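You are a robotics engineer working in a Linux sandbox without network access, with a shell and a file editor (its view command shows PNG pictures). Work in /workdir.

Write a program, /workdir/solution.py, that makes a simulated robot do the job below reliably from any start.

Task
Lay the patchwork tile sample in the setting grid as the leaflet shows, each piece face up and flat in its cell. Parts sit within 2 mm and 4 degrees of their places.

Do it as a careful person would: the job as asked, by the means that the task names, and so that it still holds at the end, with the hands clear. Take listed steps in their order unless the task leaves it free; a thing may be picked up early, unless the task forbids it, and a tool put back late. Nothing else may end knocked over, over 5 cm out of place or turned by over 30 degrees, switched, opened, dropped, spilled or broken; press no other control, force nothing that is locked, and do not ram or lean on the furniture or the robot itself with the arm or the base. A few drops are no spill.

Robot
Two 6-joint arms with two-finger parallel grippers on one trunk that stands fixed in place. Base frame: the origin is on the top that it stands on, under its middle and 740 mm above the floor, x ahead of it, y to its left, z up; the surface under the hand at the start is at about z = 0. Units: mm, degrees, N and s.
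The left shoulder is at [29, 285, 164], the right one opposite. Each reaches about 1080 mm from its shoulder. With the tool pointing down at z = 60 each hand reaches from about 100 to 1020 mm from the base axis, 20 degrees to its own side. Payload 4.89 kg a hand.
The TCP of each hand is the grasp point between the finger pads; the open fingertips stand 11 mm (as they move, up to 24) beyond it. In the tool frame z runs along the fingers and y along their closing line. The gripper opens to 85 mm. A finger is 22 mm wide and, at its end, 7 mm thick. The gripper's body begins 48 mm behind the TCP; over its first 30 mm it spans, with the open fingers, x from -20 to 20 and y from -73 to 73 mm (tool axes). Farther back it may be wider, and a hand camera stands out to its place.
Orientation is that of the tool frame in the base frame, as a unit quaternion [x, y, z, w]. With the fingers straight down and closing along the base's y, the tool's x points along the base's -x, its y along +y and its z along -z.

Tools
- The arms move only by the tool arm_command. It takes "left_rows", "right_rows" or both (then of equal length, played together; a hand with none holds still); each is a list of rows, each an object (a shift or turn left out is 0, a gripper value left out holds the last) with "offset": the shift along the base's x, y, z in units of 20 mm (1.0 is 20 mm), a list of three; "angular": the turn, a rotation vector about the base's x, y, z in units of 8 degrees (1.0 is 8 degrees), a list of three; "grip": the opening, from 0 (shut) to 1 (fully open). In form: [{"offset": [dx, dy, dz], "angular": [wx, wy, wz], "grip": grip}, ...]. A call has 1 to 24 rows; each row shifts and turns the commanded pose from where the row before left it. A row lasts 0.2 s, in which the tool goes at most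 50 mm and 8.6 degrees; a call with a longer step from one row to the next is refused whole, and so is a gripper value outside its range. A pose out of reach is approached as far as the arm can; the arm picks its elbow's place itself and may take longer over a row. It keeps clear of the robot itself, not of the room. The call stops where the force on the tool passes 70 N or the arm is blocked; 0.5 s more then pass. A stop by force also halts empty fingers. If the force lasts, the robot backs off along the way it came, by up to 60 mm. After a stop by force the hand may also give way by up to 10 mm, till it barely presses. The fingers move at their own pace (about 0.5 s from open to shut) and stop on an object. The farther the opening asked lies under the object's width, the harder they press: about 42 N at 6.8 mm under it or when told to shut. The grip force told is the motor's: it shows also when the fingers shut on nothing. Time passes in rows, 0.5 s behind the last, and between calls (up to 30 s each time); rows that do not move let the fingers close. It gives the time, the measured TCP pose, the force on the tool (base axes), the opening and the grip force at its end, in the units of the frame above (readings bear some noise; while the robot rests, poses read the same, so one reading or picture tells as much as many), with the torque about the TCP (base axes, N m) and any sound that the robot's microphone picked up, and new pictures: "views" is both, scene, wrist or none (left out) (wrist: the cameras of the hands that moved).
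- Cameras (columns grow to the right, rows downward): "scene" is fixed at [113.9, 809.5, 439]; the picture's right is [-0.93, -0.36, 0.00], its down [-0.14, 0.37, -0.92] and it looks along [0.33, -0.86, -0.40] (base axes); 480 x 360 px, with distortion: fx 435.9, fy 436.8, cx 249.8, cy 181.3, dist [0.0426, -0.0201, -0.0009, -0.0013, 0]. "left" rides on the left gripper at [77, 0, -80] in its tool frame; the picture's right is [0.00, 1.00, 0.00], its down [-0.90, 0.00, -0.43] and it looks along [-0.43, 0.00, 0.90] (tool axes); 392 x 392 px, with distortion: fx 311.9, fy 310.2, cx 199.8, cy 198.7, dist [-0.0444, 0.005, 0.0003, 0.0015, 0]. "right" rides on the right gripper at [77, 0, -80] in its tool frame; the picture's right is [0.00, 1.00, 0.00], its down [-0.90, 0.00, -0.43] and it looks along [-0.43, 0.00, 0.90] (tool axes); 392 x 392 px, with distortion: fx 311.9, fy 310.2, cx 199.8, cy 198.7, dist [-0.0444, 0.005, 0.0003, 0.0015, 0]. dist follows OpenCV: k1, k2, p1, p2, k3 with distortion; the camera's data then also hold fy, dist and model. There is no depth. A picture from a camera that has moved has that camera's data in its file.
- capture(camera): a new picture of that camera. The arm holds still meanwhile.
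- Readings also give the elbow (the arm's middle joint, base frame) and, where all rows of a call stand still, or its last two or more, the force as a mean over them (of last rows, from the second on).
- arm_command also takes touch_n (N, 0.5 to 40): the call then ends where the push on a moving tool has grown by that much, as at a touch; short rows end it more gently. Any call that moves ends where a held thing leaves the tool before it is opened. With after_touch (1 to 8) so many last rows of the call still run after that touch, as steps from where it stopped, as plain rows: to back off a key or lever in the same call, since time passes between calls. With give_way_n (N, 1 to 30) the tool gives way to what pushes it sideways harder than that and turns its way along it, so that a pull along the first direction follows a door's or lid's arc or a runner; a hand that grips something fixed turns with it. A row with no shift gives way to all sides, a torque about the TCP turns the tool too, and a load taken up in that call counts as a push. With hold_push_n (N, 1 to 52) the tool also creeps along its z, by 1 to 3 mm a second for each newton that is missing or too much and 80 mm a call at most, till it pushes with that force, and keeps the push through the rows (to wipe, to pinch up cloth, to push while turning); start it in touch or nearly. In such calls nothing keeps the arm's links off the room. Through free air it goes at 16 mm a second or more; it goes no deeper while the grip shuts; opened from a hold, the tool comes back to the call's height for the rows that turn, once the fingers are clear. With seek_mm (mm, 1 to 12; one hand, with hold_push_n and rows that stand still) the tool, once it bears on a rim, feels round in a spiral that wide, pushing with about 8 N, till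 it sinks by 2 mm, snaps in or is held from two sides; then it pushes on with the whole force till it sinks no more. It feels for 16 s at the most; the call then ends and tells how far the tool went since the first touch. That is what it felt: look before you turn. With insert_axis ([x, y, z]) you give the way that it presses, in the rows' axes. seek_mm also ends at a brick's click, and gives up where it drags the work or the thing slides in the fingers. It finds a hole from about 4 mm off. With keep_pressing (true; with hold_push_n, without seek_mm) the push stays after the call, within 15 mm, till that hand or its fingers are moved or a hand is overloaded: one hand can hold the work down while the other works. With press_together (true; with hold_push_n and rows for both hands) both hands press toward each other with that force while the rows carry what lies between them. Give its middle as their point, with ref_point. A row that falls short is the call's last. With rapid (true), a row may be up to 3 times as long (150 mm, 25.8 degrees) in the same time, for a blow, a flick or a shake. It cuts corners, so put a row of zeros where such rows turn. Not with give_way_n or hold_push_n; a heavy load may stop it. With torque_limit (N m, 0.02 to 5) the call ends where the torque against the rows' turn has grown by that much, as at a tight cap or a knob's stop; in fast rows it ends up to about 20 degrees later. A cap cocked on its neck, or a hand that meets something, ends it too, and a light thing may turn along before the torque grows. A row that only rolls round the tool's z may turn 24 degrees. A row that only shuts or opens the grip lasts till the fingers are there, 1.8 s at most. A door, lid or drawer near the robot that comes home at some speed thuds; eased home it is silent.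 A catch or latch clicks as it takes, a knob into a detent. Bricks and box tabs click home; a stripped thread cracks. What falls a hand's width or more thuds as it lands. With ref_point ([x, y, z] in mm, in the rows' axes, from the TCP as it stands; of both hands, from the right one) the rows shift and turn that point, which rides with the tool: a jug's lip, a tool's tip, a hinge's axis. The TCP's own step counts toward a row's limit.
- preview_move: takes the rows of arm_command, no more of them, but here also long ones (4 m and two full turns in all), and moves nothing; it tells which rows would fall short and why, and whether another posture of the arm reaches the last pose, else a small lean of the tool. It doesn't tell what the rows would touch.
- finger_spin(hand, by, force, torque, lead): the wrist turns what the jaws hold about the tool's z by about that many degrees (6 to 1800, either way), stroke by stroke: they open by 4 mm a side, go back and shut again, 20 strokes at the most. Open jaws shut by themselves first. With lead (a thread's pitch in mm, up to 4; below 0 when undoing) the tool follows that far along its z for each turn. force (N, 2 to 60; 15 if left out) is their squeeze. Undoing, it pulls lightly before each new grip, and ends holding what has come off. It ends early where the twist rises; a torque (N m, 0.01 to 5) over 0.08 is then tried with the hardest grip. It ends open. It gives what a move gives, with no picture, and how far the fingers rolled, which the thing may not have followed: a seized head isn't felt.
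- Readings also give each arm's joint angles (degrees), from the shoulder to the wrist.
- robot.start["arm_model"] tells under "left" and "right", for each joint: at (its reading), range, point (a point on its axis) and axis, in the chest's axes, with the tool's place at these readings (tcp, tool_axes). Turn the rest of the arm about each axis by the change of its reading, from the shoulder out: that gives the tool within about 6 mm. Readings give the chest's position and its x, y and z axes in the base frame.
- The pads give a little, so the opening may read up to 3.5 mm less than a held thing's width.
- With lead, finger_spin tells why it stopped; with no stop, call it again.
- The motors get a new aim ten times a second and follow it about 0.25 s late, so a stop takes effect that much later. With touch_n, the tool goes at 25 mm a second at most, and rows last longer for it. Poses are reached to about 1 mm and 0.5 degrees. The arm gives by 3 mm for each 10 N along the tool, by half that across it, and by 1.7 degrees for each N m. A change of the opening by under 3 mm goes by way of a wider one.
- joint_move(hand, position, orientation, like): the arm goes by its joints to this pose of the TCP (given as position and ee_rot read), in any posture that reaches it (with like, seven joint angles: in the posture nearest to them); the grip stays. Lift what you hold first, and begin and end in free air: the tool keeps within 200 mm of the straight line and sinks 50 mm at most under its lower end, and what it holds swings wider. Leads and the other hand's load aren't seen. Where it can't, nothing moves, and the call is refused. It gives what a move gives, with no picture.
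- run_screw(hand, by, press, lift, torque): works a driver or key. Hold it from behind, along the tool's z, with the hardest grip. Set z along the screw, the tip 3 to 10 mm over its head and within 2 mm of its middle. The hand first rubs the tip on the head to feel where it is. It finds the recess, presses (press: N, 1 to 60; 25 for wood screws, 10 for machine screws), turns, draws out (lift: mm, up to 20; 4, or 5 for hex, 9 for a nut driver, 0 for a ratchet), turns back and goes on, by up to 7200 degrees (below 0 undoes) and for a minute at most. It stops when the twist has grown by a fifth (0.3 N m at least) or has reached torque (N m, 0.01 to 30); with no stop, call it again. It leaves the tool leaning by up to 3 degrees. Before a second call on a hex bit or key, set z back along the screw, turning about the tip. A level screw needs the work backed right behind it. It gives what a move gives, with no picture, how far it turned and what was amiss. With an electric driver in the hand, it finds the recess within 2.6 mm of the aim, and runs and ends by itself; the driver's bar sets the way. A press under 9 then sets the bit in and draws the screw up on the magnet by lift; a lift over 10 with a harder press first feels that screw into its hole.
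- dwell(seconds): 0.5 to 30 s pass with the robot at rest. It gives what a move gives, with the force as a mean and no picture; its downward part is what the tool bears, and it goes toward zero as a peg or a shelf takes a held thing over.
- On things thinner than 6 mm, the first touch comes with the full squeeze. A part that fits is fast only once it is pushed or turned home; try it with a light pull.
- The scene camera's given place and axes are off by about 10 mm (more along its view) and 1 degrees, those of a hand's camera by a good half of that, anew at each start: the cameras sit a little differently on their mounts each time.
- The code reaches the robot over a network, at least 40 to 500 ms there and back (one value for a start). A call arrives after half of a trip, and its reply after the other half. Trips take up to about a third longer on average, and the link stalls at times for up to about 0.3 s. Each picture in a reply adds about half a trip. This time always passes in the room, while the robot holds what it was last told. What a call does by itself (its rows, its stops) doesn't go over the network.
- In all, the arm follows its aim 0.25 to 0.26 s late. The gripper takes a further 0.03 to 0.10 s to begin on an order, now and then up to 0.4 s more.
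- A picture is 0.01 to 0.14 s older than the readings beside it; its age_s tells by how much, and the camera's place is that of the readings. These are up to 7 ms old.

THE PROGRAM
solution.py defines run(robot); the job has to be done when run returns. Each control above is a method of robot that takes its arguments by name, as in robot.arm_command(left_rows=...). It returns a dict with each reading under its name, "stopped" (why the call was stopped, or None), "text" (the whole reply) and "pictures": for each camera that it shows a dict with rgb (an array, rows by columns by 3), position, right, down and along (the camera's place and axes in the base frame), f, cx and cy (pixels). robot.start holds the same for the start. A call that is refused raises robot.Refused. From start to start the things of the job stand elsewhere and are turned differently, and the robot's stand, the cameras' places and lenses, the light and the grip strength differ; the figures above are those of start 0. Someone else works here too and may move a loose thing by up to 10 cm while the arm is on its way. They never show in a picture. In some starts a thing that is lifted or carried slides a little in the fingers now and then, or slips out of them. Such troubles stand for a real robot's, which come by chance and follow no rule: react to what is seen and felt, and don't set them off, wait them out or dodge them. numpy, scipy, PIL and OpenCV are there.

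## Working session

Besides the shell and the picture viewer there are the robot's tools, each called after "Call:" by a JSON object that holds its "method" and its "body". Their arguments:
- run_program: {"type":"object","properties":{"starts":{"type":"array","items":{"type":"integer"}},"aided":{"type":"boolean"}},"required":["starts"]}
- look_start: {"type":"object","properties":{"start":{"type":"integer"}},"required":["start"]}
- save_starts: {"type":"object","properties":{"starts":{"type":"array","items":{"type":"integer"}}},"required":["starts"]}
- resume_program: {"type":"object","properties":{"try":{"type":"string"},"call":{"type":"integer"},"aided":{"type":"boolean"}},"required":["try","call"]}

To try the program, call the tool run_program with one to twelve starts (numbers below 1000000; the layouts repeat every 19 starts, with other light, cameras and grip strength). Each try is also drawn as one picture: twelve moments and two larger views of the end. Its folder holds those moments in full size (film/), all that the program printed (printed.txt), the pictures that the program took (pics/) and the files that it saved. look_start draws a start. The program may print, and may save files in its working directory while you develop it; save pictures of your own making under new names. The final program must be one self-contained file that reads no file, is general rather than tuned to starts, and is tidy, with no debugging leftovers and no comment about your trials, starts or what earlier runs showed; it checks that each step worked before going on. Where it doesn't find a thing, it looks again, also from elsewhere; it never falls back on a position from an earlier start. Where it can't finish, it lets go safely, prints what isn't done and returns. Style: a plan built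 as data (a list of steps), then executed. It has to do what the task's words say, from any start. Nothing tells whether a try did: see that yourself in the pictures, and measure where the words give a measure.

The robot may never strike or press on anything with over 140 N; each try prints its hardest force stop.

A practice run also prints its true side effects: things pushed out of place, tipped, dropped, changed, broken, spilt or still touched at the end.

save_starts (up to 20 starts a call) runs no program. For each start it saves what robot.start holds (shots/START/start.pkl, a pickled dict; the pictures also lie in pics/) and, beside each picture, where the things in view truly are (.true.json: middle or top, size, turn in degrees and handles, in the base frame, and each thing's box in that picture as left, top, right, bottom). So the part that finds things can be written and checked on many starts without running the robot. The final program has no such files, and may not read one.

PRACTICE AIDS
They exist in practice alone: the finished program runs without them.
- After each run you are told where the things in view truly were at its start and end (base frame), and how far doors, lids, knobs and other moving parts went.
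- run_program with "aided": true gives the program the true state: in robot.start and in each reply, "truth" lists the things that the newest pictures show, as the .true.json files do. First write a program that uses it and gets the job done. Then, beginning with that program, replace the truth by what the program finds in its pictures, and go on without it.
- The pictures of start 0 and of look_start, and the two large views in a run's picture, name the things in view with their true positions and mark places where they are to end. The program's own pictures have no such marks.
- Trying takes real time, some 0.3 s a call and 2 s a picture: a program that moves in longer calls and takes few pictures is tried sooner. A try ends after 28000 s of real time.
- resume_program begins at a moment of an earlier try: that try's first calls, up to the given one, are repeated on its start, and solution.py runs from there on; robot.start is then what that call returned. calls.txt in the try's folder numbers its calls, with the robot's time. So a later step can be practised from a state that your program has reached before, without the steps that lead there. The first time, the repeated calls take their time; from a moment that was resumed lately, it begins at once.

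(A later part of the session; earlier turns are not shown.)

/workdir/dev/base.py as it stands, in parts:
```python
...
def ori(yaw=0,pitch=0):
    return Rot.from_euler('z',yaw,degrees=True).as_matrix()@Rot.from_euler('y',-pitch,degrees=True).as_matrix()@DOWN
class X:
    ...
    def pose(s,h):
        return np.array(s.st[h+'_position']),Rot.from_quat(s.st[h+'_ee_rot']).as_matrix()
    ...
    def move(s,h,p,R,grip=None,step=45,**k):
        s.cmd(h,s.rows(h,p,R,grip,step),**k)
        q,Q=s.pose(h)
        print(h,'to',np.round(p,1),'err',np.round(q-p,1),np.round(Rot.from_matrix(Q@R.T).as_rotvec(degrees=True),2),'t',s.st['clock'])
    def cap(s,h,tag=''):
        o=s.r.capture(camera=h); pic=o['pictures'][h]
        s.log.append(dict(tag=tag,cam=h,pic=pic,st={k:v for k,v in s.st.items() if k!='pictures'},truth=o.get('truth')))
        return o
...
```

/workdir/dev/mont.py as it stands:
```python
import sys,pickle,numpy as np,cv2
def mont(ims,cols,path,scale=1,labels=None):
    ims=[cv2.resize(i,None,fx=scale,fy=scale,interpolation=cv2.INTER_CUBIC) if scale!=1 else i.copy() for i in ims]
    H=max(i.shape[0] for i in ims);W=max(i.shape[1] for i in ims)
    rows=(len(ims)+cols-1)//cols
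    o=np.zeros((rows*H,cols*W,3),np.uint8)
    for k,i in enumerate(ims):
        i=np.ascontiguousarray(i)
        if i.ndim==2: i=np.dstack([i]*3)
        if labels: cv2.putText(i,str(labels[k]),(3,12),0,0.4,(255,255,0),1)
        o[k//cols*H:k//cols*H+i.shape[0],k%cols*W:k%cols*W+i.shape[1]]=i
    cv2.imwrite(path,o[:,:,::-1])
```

```bash
cd /workdir; cat runs/005_start0/printed.txt
```

```text
right to [ 450 -404  300] err [-0.8  1.7  0. ] [ 0.   -0.34  0.  ] t 1.4
left to [400 174 300] err [ 0.4  0.3 -0.2] [ 0.   -0.23  0.  ] t 2.9
left to [350   0 100] err [-0.1 -2.3  0.6] [0.34 0.   0.  ] t 4.7
[  0   0 -10] 5 cum [0.  1.2 0.3] step [0.  1.2 0.3] [0. 0. 0.] 6.3
[ 0  0 10] 1 cum [-0.5  2.5 -0.3] step [-0.5  1.3 -0.6] [0. 0. 0.] 7.2
[  0   0 -10] 5 cum [-0.3  2.1  0. ] step [ 0.2 -0.4  0.3] [0. 0. 0.] 8.8
[ 0  0 10] 1 cum [-1.1  3.4 -0.6] step [-0.8  1.3 -0.6] [0. 0. 0.] 9.7
[  0   0 -10] 5 cum [ 0.3  2.5 -0.1] step [ 1.4 -0.9  0.5] [0. 0. 0.] 11.3
[ 0  0 10] 1 cum [ 0.   2.8 -0.4] step [-0.3  0.3 -0.3] [0. 0. 0.] 12.1
[  0   0 -10] 5 cum [-0.2  1.8 -0.1] step [-0.2 -1.   0.3] [0. 0. 0.] 13.9
[ 0  0 10] 1 cum [-0.4  1.5 -0.3] step [-0.2 -0.3 -0.2] [0. 0. 0.] 14.8
[  0   0 -10] 5 cum [-0.1  1.2  0.3] step [ 0.3 -0.3  0.6] [0. 0. 0.] 16.4
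[ 0  0 10] 1 cum [-0.4  2.2 -0.1] step [-0.3  1.  -0.4] [0. 0. 0.] 17.2
[  0   0 -10] 5 cum [ 0.8  1.9 -0.3] step [ 1.2 -0.3 -0.2] [0. 0. 0.] 18.9
[ 0  0 10] 1 cum [ 1.   1.3 -0.2] step [ 0.2 -0.6  0.1] [0. 0. 0.] 19.8

[ 0  0 -2] 2 cum [0.4 2.3 0.2] step [-0.6  1.   0.4] [0. 0. 0.] 20.8
[ 0  0 -2] 2 cum [ 0.3  1.9 -0.2] step [-0.1 -0.4 -0.4] [0. 0. 0.] 21.9
[ 0  0 -2] 2 cum [0.5 2.  0.3] step [0.2 0.1 0.5] [0. 0. 0.] 22.9
[ 0  0 -2] 2 cum [ 0.5  1.9 -0.9] step [ 0.  -0.1 -1.2] [0. 0. 0.] 24.0
[ 0  0 -2] 2 cum [0.6 1.9 0. ] step [0.1 0.  0.9] [0. 0. 0.] 25.1
[ 0  0 -2] 2 cum [ 0.5  1.8 -0.1] step [-0.1 -0.1 -0.1] [0. 0. 0.] 26.1

[0.3 0.  0. ] 1 cum [0.2 1.8 0. ] step [-0.3  0.   0.1] [0. 0. 0.] 26.9
[0.3 0.  0. ] 1 cum [-0.3  1.9  1. ] step [-0.5  0.1  1. ] [0. 0. 0.] 27.8
[0.3 0.  0. ] 1 cum [-0.6  1.9  0.8] step [-0.3  0.  -0.2] [0. 0. 0.] 28.6
[0.3 0.  0. ] 1 cum [-0.9  1.9  0.8] step [-0.3  0.   0. ] [0. 0. 0.] 29.5
[0.3 0.  0. ] 1 cum [-0.1  2.3  0.8] step [0.8 0.4 0. ] [0. 0. 0.] 30.3
[0.3 0.  0. ] 1 cum [-0.5  2.3  0.8] step [-0.4  0.   0. ] [0. 0. 0.] 31.2
[0.3 0.  0. ] 1 cum [-0.8  2.3  0.8] step [-0.3  0.   0. ] [0. 0. 0.] 32.0
[0.3 0.  0. ] 1 cum [-1.1  2.4 -0.5] step [-0.3  0.1 -1.3] [0. 0. 0.] 32.8
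[0.3 0.  0. ] 1 cum [ 0.1  1.7 -0.6] step [ 1.2 -0.7 -0.1] [0. 0. 0.] 33.7
[0.3 0.  0. ] 1 cum [-0.2  1.6 -0.5] step [-0.3 -0.1  0.1] [0. 0. 0.] 34.5

[0.  0.3 0. ] 1 cum [-0.2  1.3 -0.5] step [ 0.  -0.3  0. ] [0. 0. 0.] 35.4
[0.  0.3 0. ] 1 cum [-0.2  1.  -0.5] step [ 0.  -0.3  0. ] [0. 0. 0.] 36.2
[0.  0.3 0. ] 1 cum [ 0.2  1.8 -0.4] step [0.4 0.8 0.1] [0. 0. 0.] 37.0
[0.  0.3 0. ] 1 cum [-0.   2.6 -0.2] step [-0.2  0.8  0.2] [0. 0. 0.] 37.9
[0.  0.3 0. ] 1 cum [-0.1  2.3 -0.3] step [-0.1 -0.3 -0.1] [0. 0. 0.] 38.8
[0.  0.3 0. ] 1 cum [-0.1  2.  -0.2] step [ 0.  -0.3  0.1] [0. 0. 0.] 39.6
[0.  0.3 0. ] 1 cum [-0.1  1.7 -0.2] step [ 0.  -0.3  0. ] [0. 0. 0.] 40.4
[0.  0.3 0. ] 1 cum [ 0.2  2.1 -0.6] step [ 0.3  0.4 -0.4] [0. 0. 0.] 41.3
[0.  0.3 0. ] 1 cum [ 0.1  1.8 -0.7] step [-0.1 -0.3 -0.1] [0. 0. 0.] 42.1
[0.  0.3 0. ] 1 cum [-0.3  2.6 -0.5] step [-0.4  0.8  0.2] [0. 0. 0.] 43.0

[ 0.1 -0.1  0.6] 1 cum [-0.4  2.8  0.1] step [-0.1  0.2  0.6] [0. 0. 0.] 43.8
[ 0.1 -0.5  0.4] 1 cum [-0.5  3.4 -0.4] step [-0.1  0.5 -0.5] [0. 0. 0.] 44.6
[ 1.3  0.9 -0.7] 1 cum [-0.6  2.6  0.3] step [-0.1 -0.7  0.7] [0. 0. 0.] 45.5
[-1.3 -0.6  0. ] 1 cum [-0.3  1.9  0.4] step [ 0.4 -0.7  0.1] [0. 0. 0.] 46.3
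[-2.3 -0.2 -1.2] 1 cum [0.4 1.4 0.3] step [ 0.6 -0.6 -0.1] [0. 0. 0.] 47.2
[-0.7 -0.5 -0.3] 1 cum [ 0.2  1.6 -0.4] step [-0.2  0.2 -0.7] [0. 0. 0.] 48.0
[ 0.4  1.  -0.1] 1 cum [ 0.1  2.4 -0.1] step [-0.1  0.8  0.2] [0. 0. 0.] 49.0
[ 1.4 -0.7  0.4] 1 cum [-1.1  2.1 -0.5] step [-1.2 -0.2 -0.4] [0. 0. 0.] 49.9
[ 0.9  0.1 -0.7] 1 cum [-0.4  2.5  0.2] step [0.7 0.4 0.7] [0. 0. 0.] 50.8
[-0.9 -0.5  0.2] 1 cum [-0.3  1.6 -0.2] step [ 0.1 -0.9 -0.4] [0. 0. 0.] 51.6

[  0   0 -10] 5 cum [-0.4  1.6  0.4] step [-0.1  0.   0.6] [0. 0. 0.] 53.3
[ 0  0 10] 1 cum [-0.8  2.   0.6] step [-0.4  0.4  0.2] [0. 0. 0.] 54.1
[  0   0 -10] 5 cum [ 0.   2.2 -0.5] step [ 0.8  0.2 -1.1] [0. 0. 0.] 55.8
[ 0  0 10] 1 cum [ 0.   2.2 -0.6] step [ 0.   0.  -0.1] [0. 0. 0.] 56.6
[  0   0 -10] 5 cum [ 0.   1.9 -0.3] step [ 0.  -0.3  0.3] [0. 0. 0.] 58.3
[ 0  0 10] 1 cum [-1.2  2.3 -0.6] step [-1.2  0.4 -0.3] [0. 0. 0.] 59.1
[  0   0 -10] 5 cum [-0.8  2.2  0.1] step [ 0.4 -0.1  0.7] [0. 0. 0.] 60.8
[ 0  0 10] 1 cum [-0.7  2.8  0. ] step [ 0.1  0.6 -0.1] [0. 0. 0.] 61.6
left to [385.1   0.  194.6] err [1.2 0.1 0.5] [-0.25  0.15 -0.06] t 63.1
left to [385.1   0.   94.6] err [-1.9 -1.7 -0.4] [ 0.34  0.27 -0.08] t 64.5
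left to [350   0 150] err [1.1 1.3 1.4] [-0.34 -0.46  0.11] t 66.2
left to [350   0  70] err [0.6 0.5 0.2] [0.11 0.46 0.  ] t 67.4
left to [350   0 200] err [-0.9  2.9 -1.1] [ 0.   -0.11  0.  ] t 68.8
left to [350.   35.1 194.6] err [ 0.4 -3.7 -0.2] [-0.08 -0.1  -0.06] t 72.1
left to [350.   35.1  94.6] err [ 0.1 -0.4 -0.8] [ 0.1   0.2  -0.21] t 73.6
left to [350   0 150] err [ 0.7 -0.1  0.4] [-0.   -0.32  0.08] t 75.3
left to [350   0  70] err [-0.4  0.7 -0.7] [ 0.16 -0.    0.16] t 76.5
left to [350   0 200] err [-1.  -0.1  0.5] [-0.   -0.16  0.16] t 78.0
left to [314.9   0.  194.6] err [20.4  1.2  2.4] [  9.91  10.35 -45.92] t 80.2
left to [314.9   0.   94.6] err [ 20.5   1.  101.4] [  9.93  10.35 -46.02] t 81.2
left to [350   0 150] err [-13.7   1.6  45.9] [ -0.47 -13.7  -47.13] t 82.3
left to [350   0  70] err [-13.2   2.9 125. ] [ -0.83 -14.06 -46.65] t 83.3
left to [350   0 200] err [-12.3   3.3  -5.6] [ -0.71 -13.22 -46.63] t 84.4
left to [350   0 250] err [-1.2 -1.   0.3] [-0.32  0.    0.  ] t 86.4
left to [350   0 250] err [ 0.8 -0.   0.4] [0.11 0.11 0.  ] t 89.4
left to [350.  -35.1 194.6] err [0.7 1.1 1.4] [0.16 0.1  0.27] t 92.5
left to [350.  -35.1  94.6] err [-1.9  0.7 -0.1] [-0.    0.02 -0.08] t 93.9
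left to [350   0 150] err [-0.5 -0.8  0.4] [-0.24 -0.08 -0.08] t 95.6
left to [350   0  70] err [ 0.5 -2.6  1.4] [-0.16 -0.   -0.08] t 96.8
left to [350   0 200] err [-0.7  1.1 -1.6] [ 0.08 -0.24  0.4 ] t 98.5
```

```bash
cd /workdir; python3 -c "
import sys;sys.path.insert(0,'dev')
from mont import *
L=pickle.load(open('runs/005_start0/log.pkl','rb'))
G=[l['pic']['rgb'] for l in L if l['tag']=='grid']
mont([G[2],G[3],G[6],G[7]],2,'tmp/a.png',2)
mont([l['pic']['rgb'][20:260,80:400] for l in L if l['tag']=='arm'],2,'tmp/b.png',2.4)
"
```

```text
(no output)
```

View /workdir/tmp/a.png

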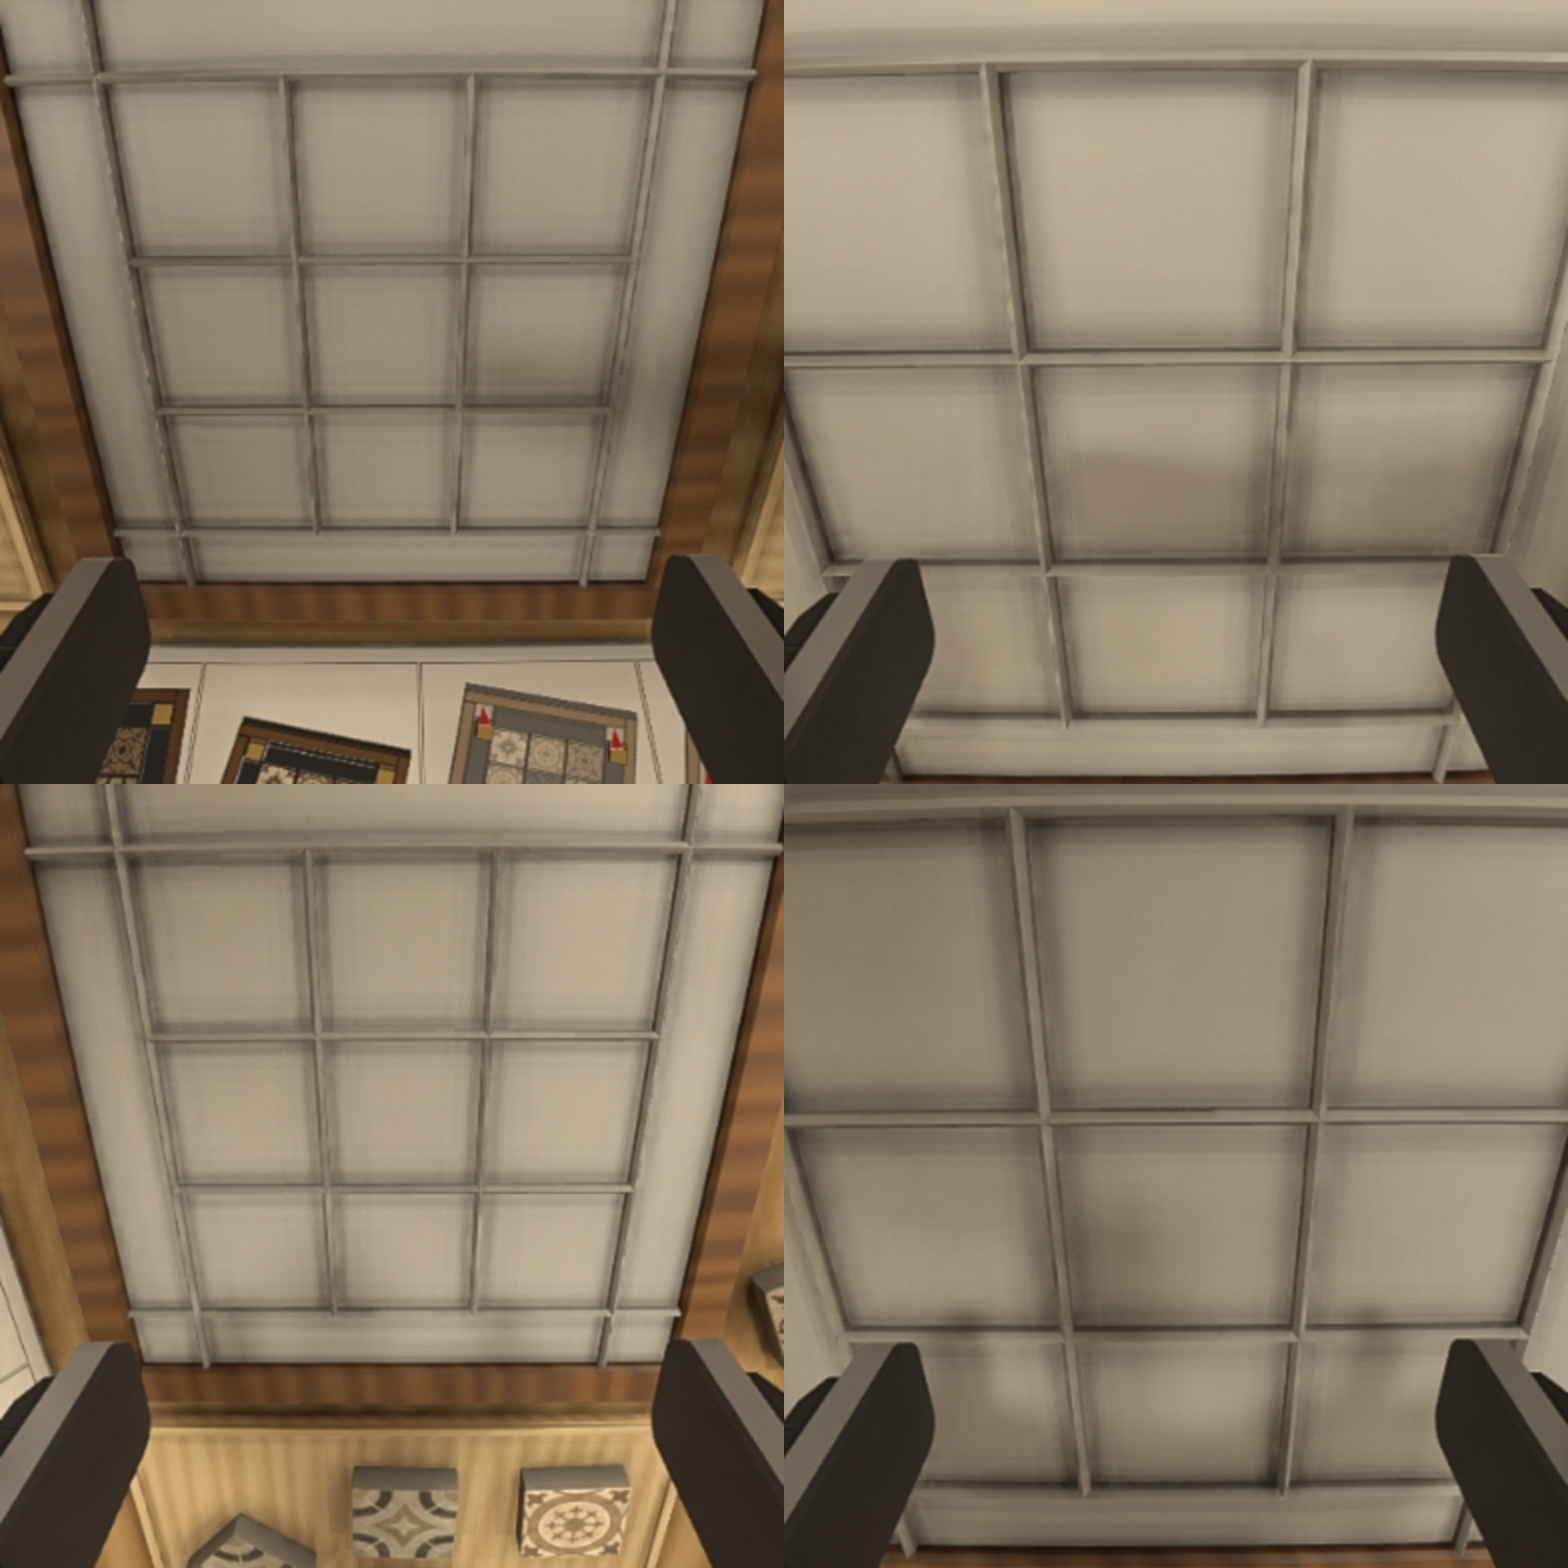

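```bash
cd /workdir; cat dev/base.py > solution.py; cat >> solution.py <<'EOF'
def run(robot):
    x=X(robot)
    x.move('right',[400,-450,250],ori())
    x.move('left',[400,200,250],ori())
    out=[]
    def test(h,px,py,yaw):
        p0,R0=x.pose(h)
        mid=np.array([px,py,140.])
        rows=[{'offset':((mid-p0)/20).tolist(),'angular':[0,0,yaw/8]},{'offset':[0,0,-110/20]}]
        t=robot.preview_move(**{h+'_rows':rows})['text']
        out.append((h,px,py,yaw,t))
    for px in (90,120,150,180,210):
        for py in (0,80,160,220,270,320,370,420,520):
            for yaw in (-135,-90,-45,0,45,90):
                test('left',px,py,yaw)
    x.move('left',[250,750,250],ori(45))
    x.move('right',[400,0,250],ori())
    for px in (90,120,150,180):
        for py in (0,160,220,270,320,370):
            for yaw in (-45,0,45,90,135,180):
                test('right',px,py,yaw)
    x.cap('scene')
    pickle.dump(out,open('reach.pkl','wb'))
EOF
```

```text
(no output)
```

Call:
{"method": "run_program", "body": {"starts": [8]}}

```text
start 8: the program ran to its end; ended at 56 s after 419 calls; force stops 0; side effects: none; picture: runs/006_start8/film.png
truly, at the start (base frame, mm): star tile middle [346.0, 207.0, 13.0], turned -89.0 degrees; flower tile middle [575.0, 216.0, 7.0], turned -2.0 degrees; diamond tile middle [433.0, 240.0, 13.0], turned -58.0 degrees; diamond tile middle [437.0, 155.0, 13.0], turned -101.0 degrees; scroll tile middle [372.0, 329.0, 13.0], turned -67.0 degrees; wheel tile middle [145.0, 169.0, 7.0], turned 143.0 degrees; flower tile middle [256.0, 292.0, 13.0], turned -2.0 degrees; wheel tile middle [261.0, 142.0, 13.0], turned -165.0 degrees; star tile middle [149.0, 256.0, 7.0], turned -60.0 degrees; border strip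 middle [382.0, -249.0, 13.0], turned -90.0 degrees; corner piece middle [170.0, -214.0, 7.0], turned -100.0 degrees; border strip middle [382.0, -306.0, 13.0], turned -90.0 degrees; corner piece middle [268.0, -290.0, 13.0], turned -47.0 degrees; border strip middle [382.0, -363.0, 13.0], turned -90.0 degrees; corner piece middle [184.0, -81.0, 7.0], turned 163.0 degrees; border strip middle [382.0, -420.0, 13.0], turned -90.0 degrees
truly, at the end (base frame, mm): star tile middle [346.0, 207.0, 13.0], turned -89.0 degrees; flower tile middle [575.0, 216.0, 7.0], turned -2.0 degrees; diamond tile middle [433.0, 240.0, 13.0], turned -58.0 degrees; diamond tile middle [437.0, 155.0, 13.0], turned -101.0 degrees; scroll tile middle [372.0, 329.0, 13.0], turned -67.0 degrees; wheel tile middle [145.0, 169.0, 7.0], turned 143.0 degrees; flower tile middle [256.0, 292.0, 13.0], turned -2.0 degrees; wheel tile middle [261.0, 142.0, 13.0], turned -165.0 degrees; star tile middle [149.0, 256.0, 7.0], turned -60.0 degrees; border strip middle [382.0, -249.0, 13.0], turned -90.0 degrees; corner piece middle [170.0, -214.0, 7.0], turned -100.0 degrees; border strip middle [382.0, -306.0, 13.0], turned -90.0 degrees; corner piece middle [268.0, -290.0, 13.0], turned -47.0 degrees; border strip middle [382.0, -363.0, 13.0], turned -90.0 degrees; corner piece middle [184.0, -81.0, 7.0], turned 163.0 degrees; border strip middle [382.0, -420.0, 13.0], turned -90.0 degrees
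right to [ 400 -450  250] err [-1.1 -1.1  0.5] [ 0.34 -0.23  0.  ] t 1.6
left to [400 200 250] err [ 0.2 -0.1  1.5] [ 0.   -0.23  0.11] t 3.6
left to [250 750 250] err [-1.5  1.8 -1.9] [-0.62 -0.01 -0.44] t 36.9
right to [400   0 250] err [-0.3  1.9 -2.3] [-0.23  0.    0.  ] t 39.8
```

```bash
cd /workdir; cat runs/006_start8/printed.txt; python3 -c "
import pickle,re,collections
o=pickle.load(open('runs/006_start8/reach.pkl','rb'))
C=collections.Counter(re.sub(r'[\d.]+','#',t[4]) for t in o)
for k,v in C.most_common(): print(v,k)
for h in ('left','right'):
  print(h)
  for px in sorted({t[1] for t in o if t[0]==h}):
    print(px,end=': ')
    for py in sorted({t[2] for t in o if t[0]==h}):
        print(py,''.join(('o' if 'short' not in t[4] else 'B' if 'body' in t[4] else 'x') for t in o if t[:3]==(h,px,py)),end='  ')
    print()
"
```

```text
right to [ 400 -450  250] err [-1.1 -1.1  0.5] [ 0.34 -0.23  0.  ] t 1.6
left to [400 200 250] err [ 0.2 -0.1  1.5] [ 0.   -0.23  0.11] t 3.6
left to [250 750 250] err [-1.5  1.8 -1.9] [-0.62 -0.01 -0.44] t 36.9
right to [400   0 250] err [-0.3  1.9 -2.3] [-0.23  0.    0.  ] t 39.8
163 every row is in reach
79 left hand would fall short: row #, # (row #: the arm would meet the robot's body; short by # mm and # degrees; no clear posture reaches the last pose from here)
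47 left hand would fall short: row #, # (row #: the arm would meet the robot's body; short by # mm and # degrees; no clear posture reaches the last pose from here; it does with the tool turned by [#, #, #] degrees about the base axes)
44 right hand would fall short: row #, # (row #: the arm would meet the other arm; short by # mm and # degrees; no clear posture reaches the last pose from here)
22 left hand would fall short: row # (row #: the arm would meet the robot's body; short by # mm and # degrees; no clear posture reaches the last pose from here; it does with the tool turned by [#, #, #] degrees about the base axes)
17 right hand would fall short: row #, # (row #: the arm would meet the other arm; short by # mm and # degrees; no clear posture reaches the last pose from here; it does with the tool turned by [#, #, #] degrees about the base axes)
12 left hand would fall short: row #, # (row #: the arm would meet the robot's body; short by # mm and # degrees; no clear posture reaches the last pose from here; it does with the tool turned by [-#, #, #] degrees about the base axes)
5 left hand would fall short: row # (row #: the arm would meet the robot's body; short by # mm and # degrees; no clear posture reaches the last pose from here; it does with the tool turned by [#, -#, #] degrees about the base axes)
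5 left hand would fall short: row #, # (row #: the arm would meet the robot's body; short by # mm and # degrees; no clear posture reaches the last pose from here; it does with the tool turned by [#, -#, #] degrees about the base axes)
5 right hand would fall short: row #, # (row #: the arm would meet the other arm; short by # mm and # degrees; no clear posture reaches the last pose from here; it does with the tool turned by [#, -#, #] degrees about the base axes)
4 right hand would fall short: row #, # (row #: the arm would meet the other arm; short by # mm and # degrees; another posture of the arm reaches the last pose)
2 left hand would fall short: row # (row #: the arm would meet the robot's body; short by # mm and # degrees; no clear posture reaches the last pose from here)
2 left hand would fall short: row #, # (row #: the arm would meet the robot's body; short by # mm and # degrees; another posture of the arm reaches the last pose)
1 left hand would fall short: row # (row #: the arm would meet the robot's body; short by # mm and # degrees; another posture of the arm reaches the last pose)
1 left hand would fall short: row # (row #: the arm would meet the robot's body; short by # mm and # degrees; no clear posture reaches the last pose from here; it does with the tool turned by [-#, #, #] degrees about the base axes)
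1 left hand would fall short: row # (row #: the arm would meet the robot's body; short by # mm and # degrees; no clear posture reaches the last pose from here; it does with the tool turned by [-#, -#, #] degrees about the base axes)
1 left hand would fall short: row #, # (row #: joint # at its end (# is at the shoulder); short by # mm and # degrees; no clear posture reaches the last pose from here; it does with the tool turned by [#, #, #] degrees about the base axes)
1 right hand would fall short: row # (row #: the arm would meet the robot's body; short by # mm and # degrees; no clear posture reaches the last pose from here; it does with the tool turned by [-#, #, #] degrees about the base axes)
1 right hand would fall short: row # (row #: the arm would meet the robot's body; short by # mm and # degrees; no clear posture reaches the last pose from here)
1 right hand would fall short: row # (row #: the arm would meet the robot's body; short by # mm and # degrees; no clear posture reaches the last pose from here; it does with the tool turned by [#, #, #] degrees about the base axes)
left
90: 0 BBoBoB  80 oooooo  160 oooooo  220 BBBBBB  270 BBBBBB  320 BBBBBB  370 BBBBBB  420 BBBBBB  520 BBBBBB  
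120: 0 oooooo  80 oooooo  160 oooooo  220 BBBBBB  270 BBBBBB  320 BBBBBB  370 BBBBBB  420 BBBBBB  520 BBBBBB  
150: 0 oooooo  80 oooooo  160 oooooo  220 BBBBBB  270 BBBBBB  320 BBBBBB  370 BBBBBB  420 BBBBBB  520 BBBBBB  
180: 0 oooooo  80 oooooo  160 oooooo  220 BBBBBB  270 BBBBBB  320 BBBBBB  370 BBBBBB  420 BBBBBB  520 BBBBBB  
210: 0 oooooo  80 oooooo  160 oooooo  220 oooooo  270 BBBBBB  320 BBBBBB  370 BBBBBB  420 BBBBBB  520 xBBBBB  
right
90: 0 oBoBoo  160 oooooo  220 oooooo  270 xxBoxx  320 xxxxxx  370 xxxxxx  
120: 0 oooooo  160 oooooo  220 oooooo  270 xxxxxx  320 xxxxxx  370 xxxxxx  
150: 0 oooooo  160 oooooo  220 oooooo  270 xxxxxx  320 xxxxxx  370 xxxxxx  
180: 0 oooooo  160 oooooo  220 oooooo  270 xxxxxx  320 xxxxxx  370 xxxxxx  
```

```bash
cd /workdir; cat dev/base.py > solution.py; cat >> solution.py <<'EOF'
def run(robot):
    x=X(robot)
    x.move('right',[400,-450,250],ori())
    x.move('left',[430,330,200],ori())
    out=[]
    def test(h,r,mis,tilt):
        p0,R0=x.pose(h)
        az=-25
        g=np.array([60+r*np.cos(np.radians(az)),420+r*np.sin(np.radians(az)),22.])
        R=ori(az+mis,-tilt)
        far=g-R[:,2]*90+80*np.array([np.cos(np.radians(az)),np.sin(np.radians(az)),0])
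        mid=g+[0,0,30]
        w=Rot.from_matrix(R@R0.T).as_rotvec(degrees=True)
        rows=[{'offset':((far-p0)/20).tolist(),'angular':(w/8).tolist()},{'offset':((mid-far)/20).tolist()},{'offset':((g-mid)/20).tolist()}]
        t=robot.preview_move(**{h+'_rows':rows})['text']
        out.append((r,mis,tilt,t))
    for r in (105,120,140,165,195,225):
        for mis in (-90,-67,-45,-22,0,22,45,67,90):
            for tilt in (10,20,30,40,50):
                test('left',r,mis,tilt)
        for mis in (-135,-112,112,135,160,-160):
            for tilt in (10,20,30,40,50):
                test('left',r,mis,-tilt)
    pickle.dump(out,open('reach.pkl','wb'))
EOF
```

```text
(no output)
```

Call:
{"method": "run_program", "body": {"starts": [8]}}

```text
start 8: the program ran to its end; ended at 54 s after 452 calls; force stops 0; side effects: none; picture: runs/007_start8/film.png
truly, at the start (base frame, mm): star tile middle [346.0, 207.0, 13.0], turned -89.0 degrees; flower tile middle [575.0, 216.0, 7.0], turned -2.0 degrees; diamond tile middle [433.0, 240.0, 13.0], turned -58.0 degrees; diamond tile middle [437.0, 155.0, 13.0], turned -101.0 degrees; scroll tile middle [372.0, 329.0, 13.0], turned -67.0 degrees; wheel tile middle [145.0, 169.0, 7.0], turned 143.0 degrees; flower tile middle [256.0, 292.0, 13.0], turned -2.0 degrees; wheel tile middle [261.0, 142.0, 13.0], turned -165.0 degrees; star tile middle [149.0, 256.0, 7.0], turned -60.0 degrees; border strip middle [382.0, -249.0, 13.0], turned -90.0 degrees; corner piece middle [170.0, -214.0, 7.0], turned -100.0 degrees; border strip middle [382.0, -306.0, 13.0], turned -90.0 degrees; corner piece middle [268.0, -290.0, 13.0], turned -47.0 degrees; border strip middle [382.0, -363.0, 13.0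], turned -90.0 degrees; corner piece middle [184.0, -81.0, 7.0], turned 163.0 degrees; border strip middle [382.0, -420.0, 13.0], turned -90.0 degrees
truly, at the end (base frame, mm): star tile middle [346.0, 207.0, 13.0], turned -89.0 degrees; flower tile middle [575.0, 216.0, 7.0], turned -2.0 degrees; diamond tile middle [433.0, 240.0, 13.0], turned -58.0 degrees; diamond tile middle [437.0, 155.0, 13.0], turned -101.0 degrees; scroll tile middle [372.0, 329.0, 13.0], turned -67.0 degrees; wheel tile middle [145.0, 169.0, 7.0], turned 143.0 degrees; flower tile middle [256.0, 292.0, 13.0], turned -2.0 degrees; wheel tile middle [261.0, 142.0, 13.0], turned -165.0 degrees; star tile middle [149.0, 256.0, 7.0], turned -60.0 degrees; border strip middle [382.0, -249.0, 13.0], turned -90.0 degrees; corner piece middle [170.0, -214.0, 7.0], turned -100.0 degrees; border strip middle [382.0, -306.0, 13.0], turned -90.0 degrees; corner piece middle [268.0, -290.0, 13.0], turned -47.0 degrees; border strip middle [382.0, -363.0, 13.0], turned -90.0 degrees; corner piece middle [184.0, -81.0, 7.0], turned 163.0 degrees; border strip middle [382.0, -420.0, 13.0], turned -90.0 degrees
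right to [ 400 -450  250] err [-0.8 -0.7  0.2] [ 0.23 -0.23  0.  ] t 1.6
left to [430 330 200] err [-0.3  0.9  1. ] [-0.11 -0.11  0.11] t 3.8
```

```bash
cd /workdir; python3 -c "
import pickle,re,collections
o=pickle.load(open('runs/007_start8/reach.pkl','rb'))
def code(t):
    if 'short' not in t: return 'o'
    if 'joint' in t: return 'J'
    m=re.search(r'short: row (\d)',t).group(1)
    return m
for r in sorted({t[0] for t in o}):
    print(r,end=': ')
    for m in sorted({t[1] for t in o}):
        print(m,''.join(code(t[3]) for t in o if t[:2]==(r,m)),end=' ')
    print()
print([t for t in o if 'joint' in t[3]][:2])
"
```

```text
105: -160 22222 -135 JJJJJ -112 22JJJ -90 22222 -67 22222 -45 22222 -22 22222 0 22222 22 22222 45 22222 67 12222 90 11122 112 22222 135 22222 160 22222 
120: -160 22222 -135 JJJJJ -112 22JJJ -90 22222 -67 22222 -45 22222 -22 22222 0 222oo 22 22222 45 22222 67 22222 90 22222 112 22222 135 22222 160 22222 
140: -160 22ooo -135 JJJJJ -112 222JJ -90 22222 -67 22222 -45 22333 -22 22ooo 0 22ooo 22 222oo 45 2222o 67 22222 90 22222 112 22222 135 22222 160 22ooo 
165: -160 2oooo -135 JJJJJ -112 222oJ -90 22222 -67 223oo -45 23ooo -22 2oooo 0 2oooo 22 22ooo 45 222oo 67 22223 90 22222 112 223oo 135 23ooo 160 2oooo 
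195: -160 3oooo -135 JJJJJ -112 3oooo -90 22223 -67 23ooo -45 3oooo -22 3oooo 0 3oooo 22 2oooo 45 23ooo 67 222oo 90 22222 112 23ooo 135 3oooo 160 3oooo 
225: -160 ooooJ -135 oooJJ -112 ooooo -90 222oo -67 3oooo -45 ooooo -22 ooooo 0 ooooo 22 ooooo 45 ooooo 67 ooooo 90 3oooo 112 3oooo 135 ooooo 160 ooooo 
[(105, -135, -10, 'left hand would fall short: row 1, 2, 3 (row 1: joint 6 at its end (1 is at the shoulder); short by 6.0 mm and 5.0 degrees; no clear posture reaches the last pose from here)'), (105, -135, -20, 'left hand would fall short: row 1, 2, 3 (row 1: joint 6 at its end (1 is at the shoulder); short by 7.0 mm and 5.0 degrees; no clear posture reaches the last pose from here)')]
```

```bash
cd /workdir; cat > dev/cam0.py <<'EOF'
import numpy as np, cv2
from scipy.spatial.transform import Rotation as Rot
def cam_pose(pic,corr=np.zeros(6)):
    R=Rot.from_matrix(np.array([pic['right'],pic['down'],pic['along']]).T).as_matrix()
    p=np.array(pic['position'],float)+R@corr[:3]
    return p,R@Rot.from_rotvec(corr[3:6],degrees=True).as_matrix()
def project(pic,P,corr=np.zeros(6),fs=1):
    p,R=cam_pose(pic,corr)
    c=(np.asarray(P,float)-p)@R
    x=c[...,0]/c[...,2];y=c[...,1]/c[...,2]
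    k1,k2,p1,p2,k3=pic['dist'];r=x*x+y*y
    g=1+r*(k1+r*(k2+r*k3))
    return np.stack([fs*pic['f']*(x*g+2*p1*x*y+p2*(r+2*x*x))+pic['cx'],fs*pic['fy']*(y*g+p1*(r+2*y*y)+2*p2*x*y)+pic['cy']],-1)
def rect(pic,c,half,z,res,corr=np.zeros(6),yaw=0):
    a=np.arange(-half,half+1e-6,res)
    X,Y=np.meshgrid(-a,-a,indexing='ij')
    cs,sn=np.cos(np.radians(yaw)),np.sin(np.radians(yaw))
    uv=project(pic,np.stack([c[0]+cs*X-sn*Y,c[1]+sn*X+cs*Y,X*0+z],-1),corr).astype(np.float32)
    return cv2.remap(pic['rgb'],uv[...,0],uv[...,1],cv2.INTER_CUBIC)
EOF
python3 -c "
import sys;sys.path.insert(0,'dev')
from mont import *
from cam0 import *
L=pickle.load(open('runs/005_start0/log.pkl','rb'))
G=[l['pic'] for l in L if l['tag']=='grid']
mont([rect(G[i],(350,0),140,22,.5) for i in (0,1,2,4,5,6)],3,'tmp/a.png')
L=pickle.load(open('runs/003_start0/log.pkl','rb'))
G=[l['pic'] for l in L if l['tag']=='grid']
mont([G[2]['rgb'][250:392,230:372],G[1]['rgb'][0:142,0:142]],2,'tmp/b.png',6)
"
```

```text
(no output)
```

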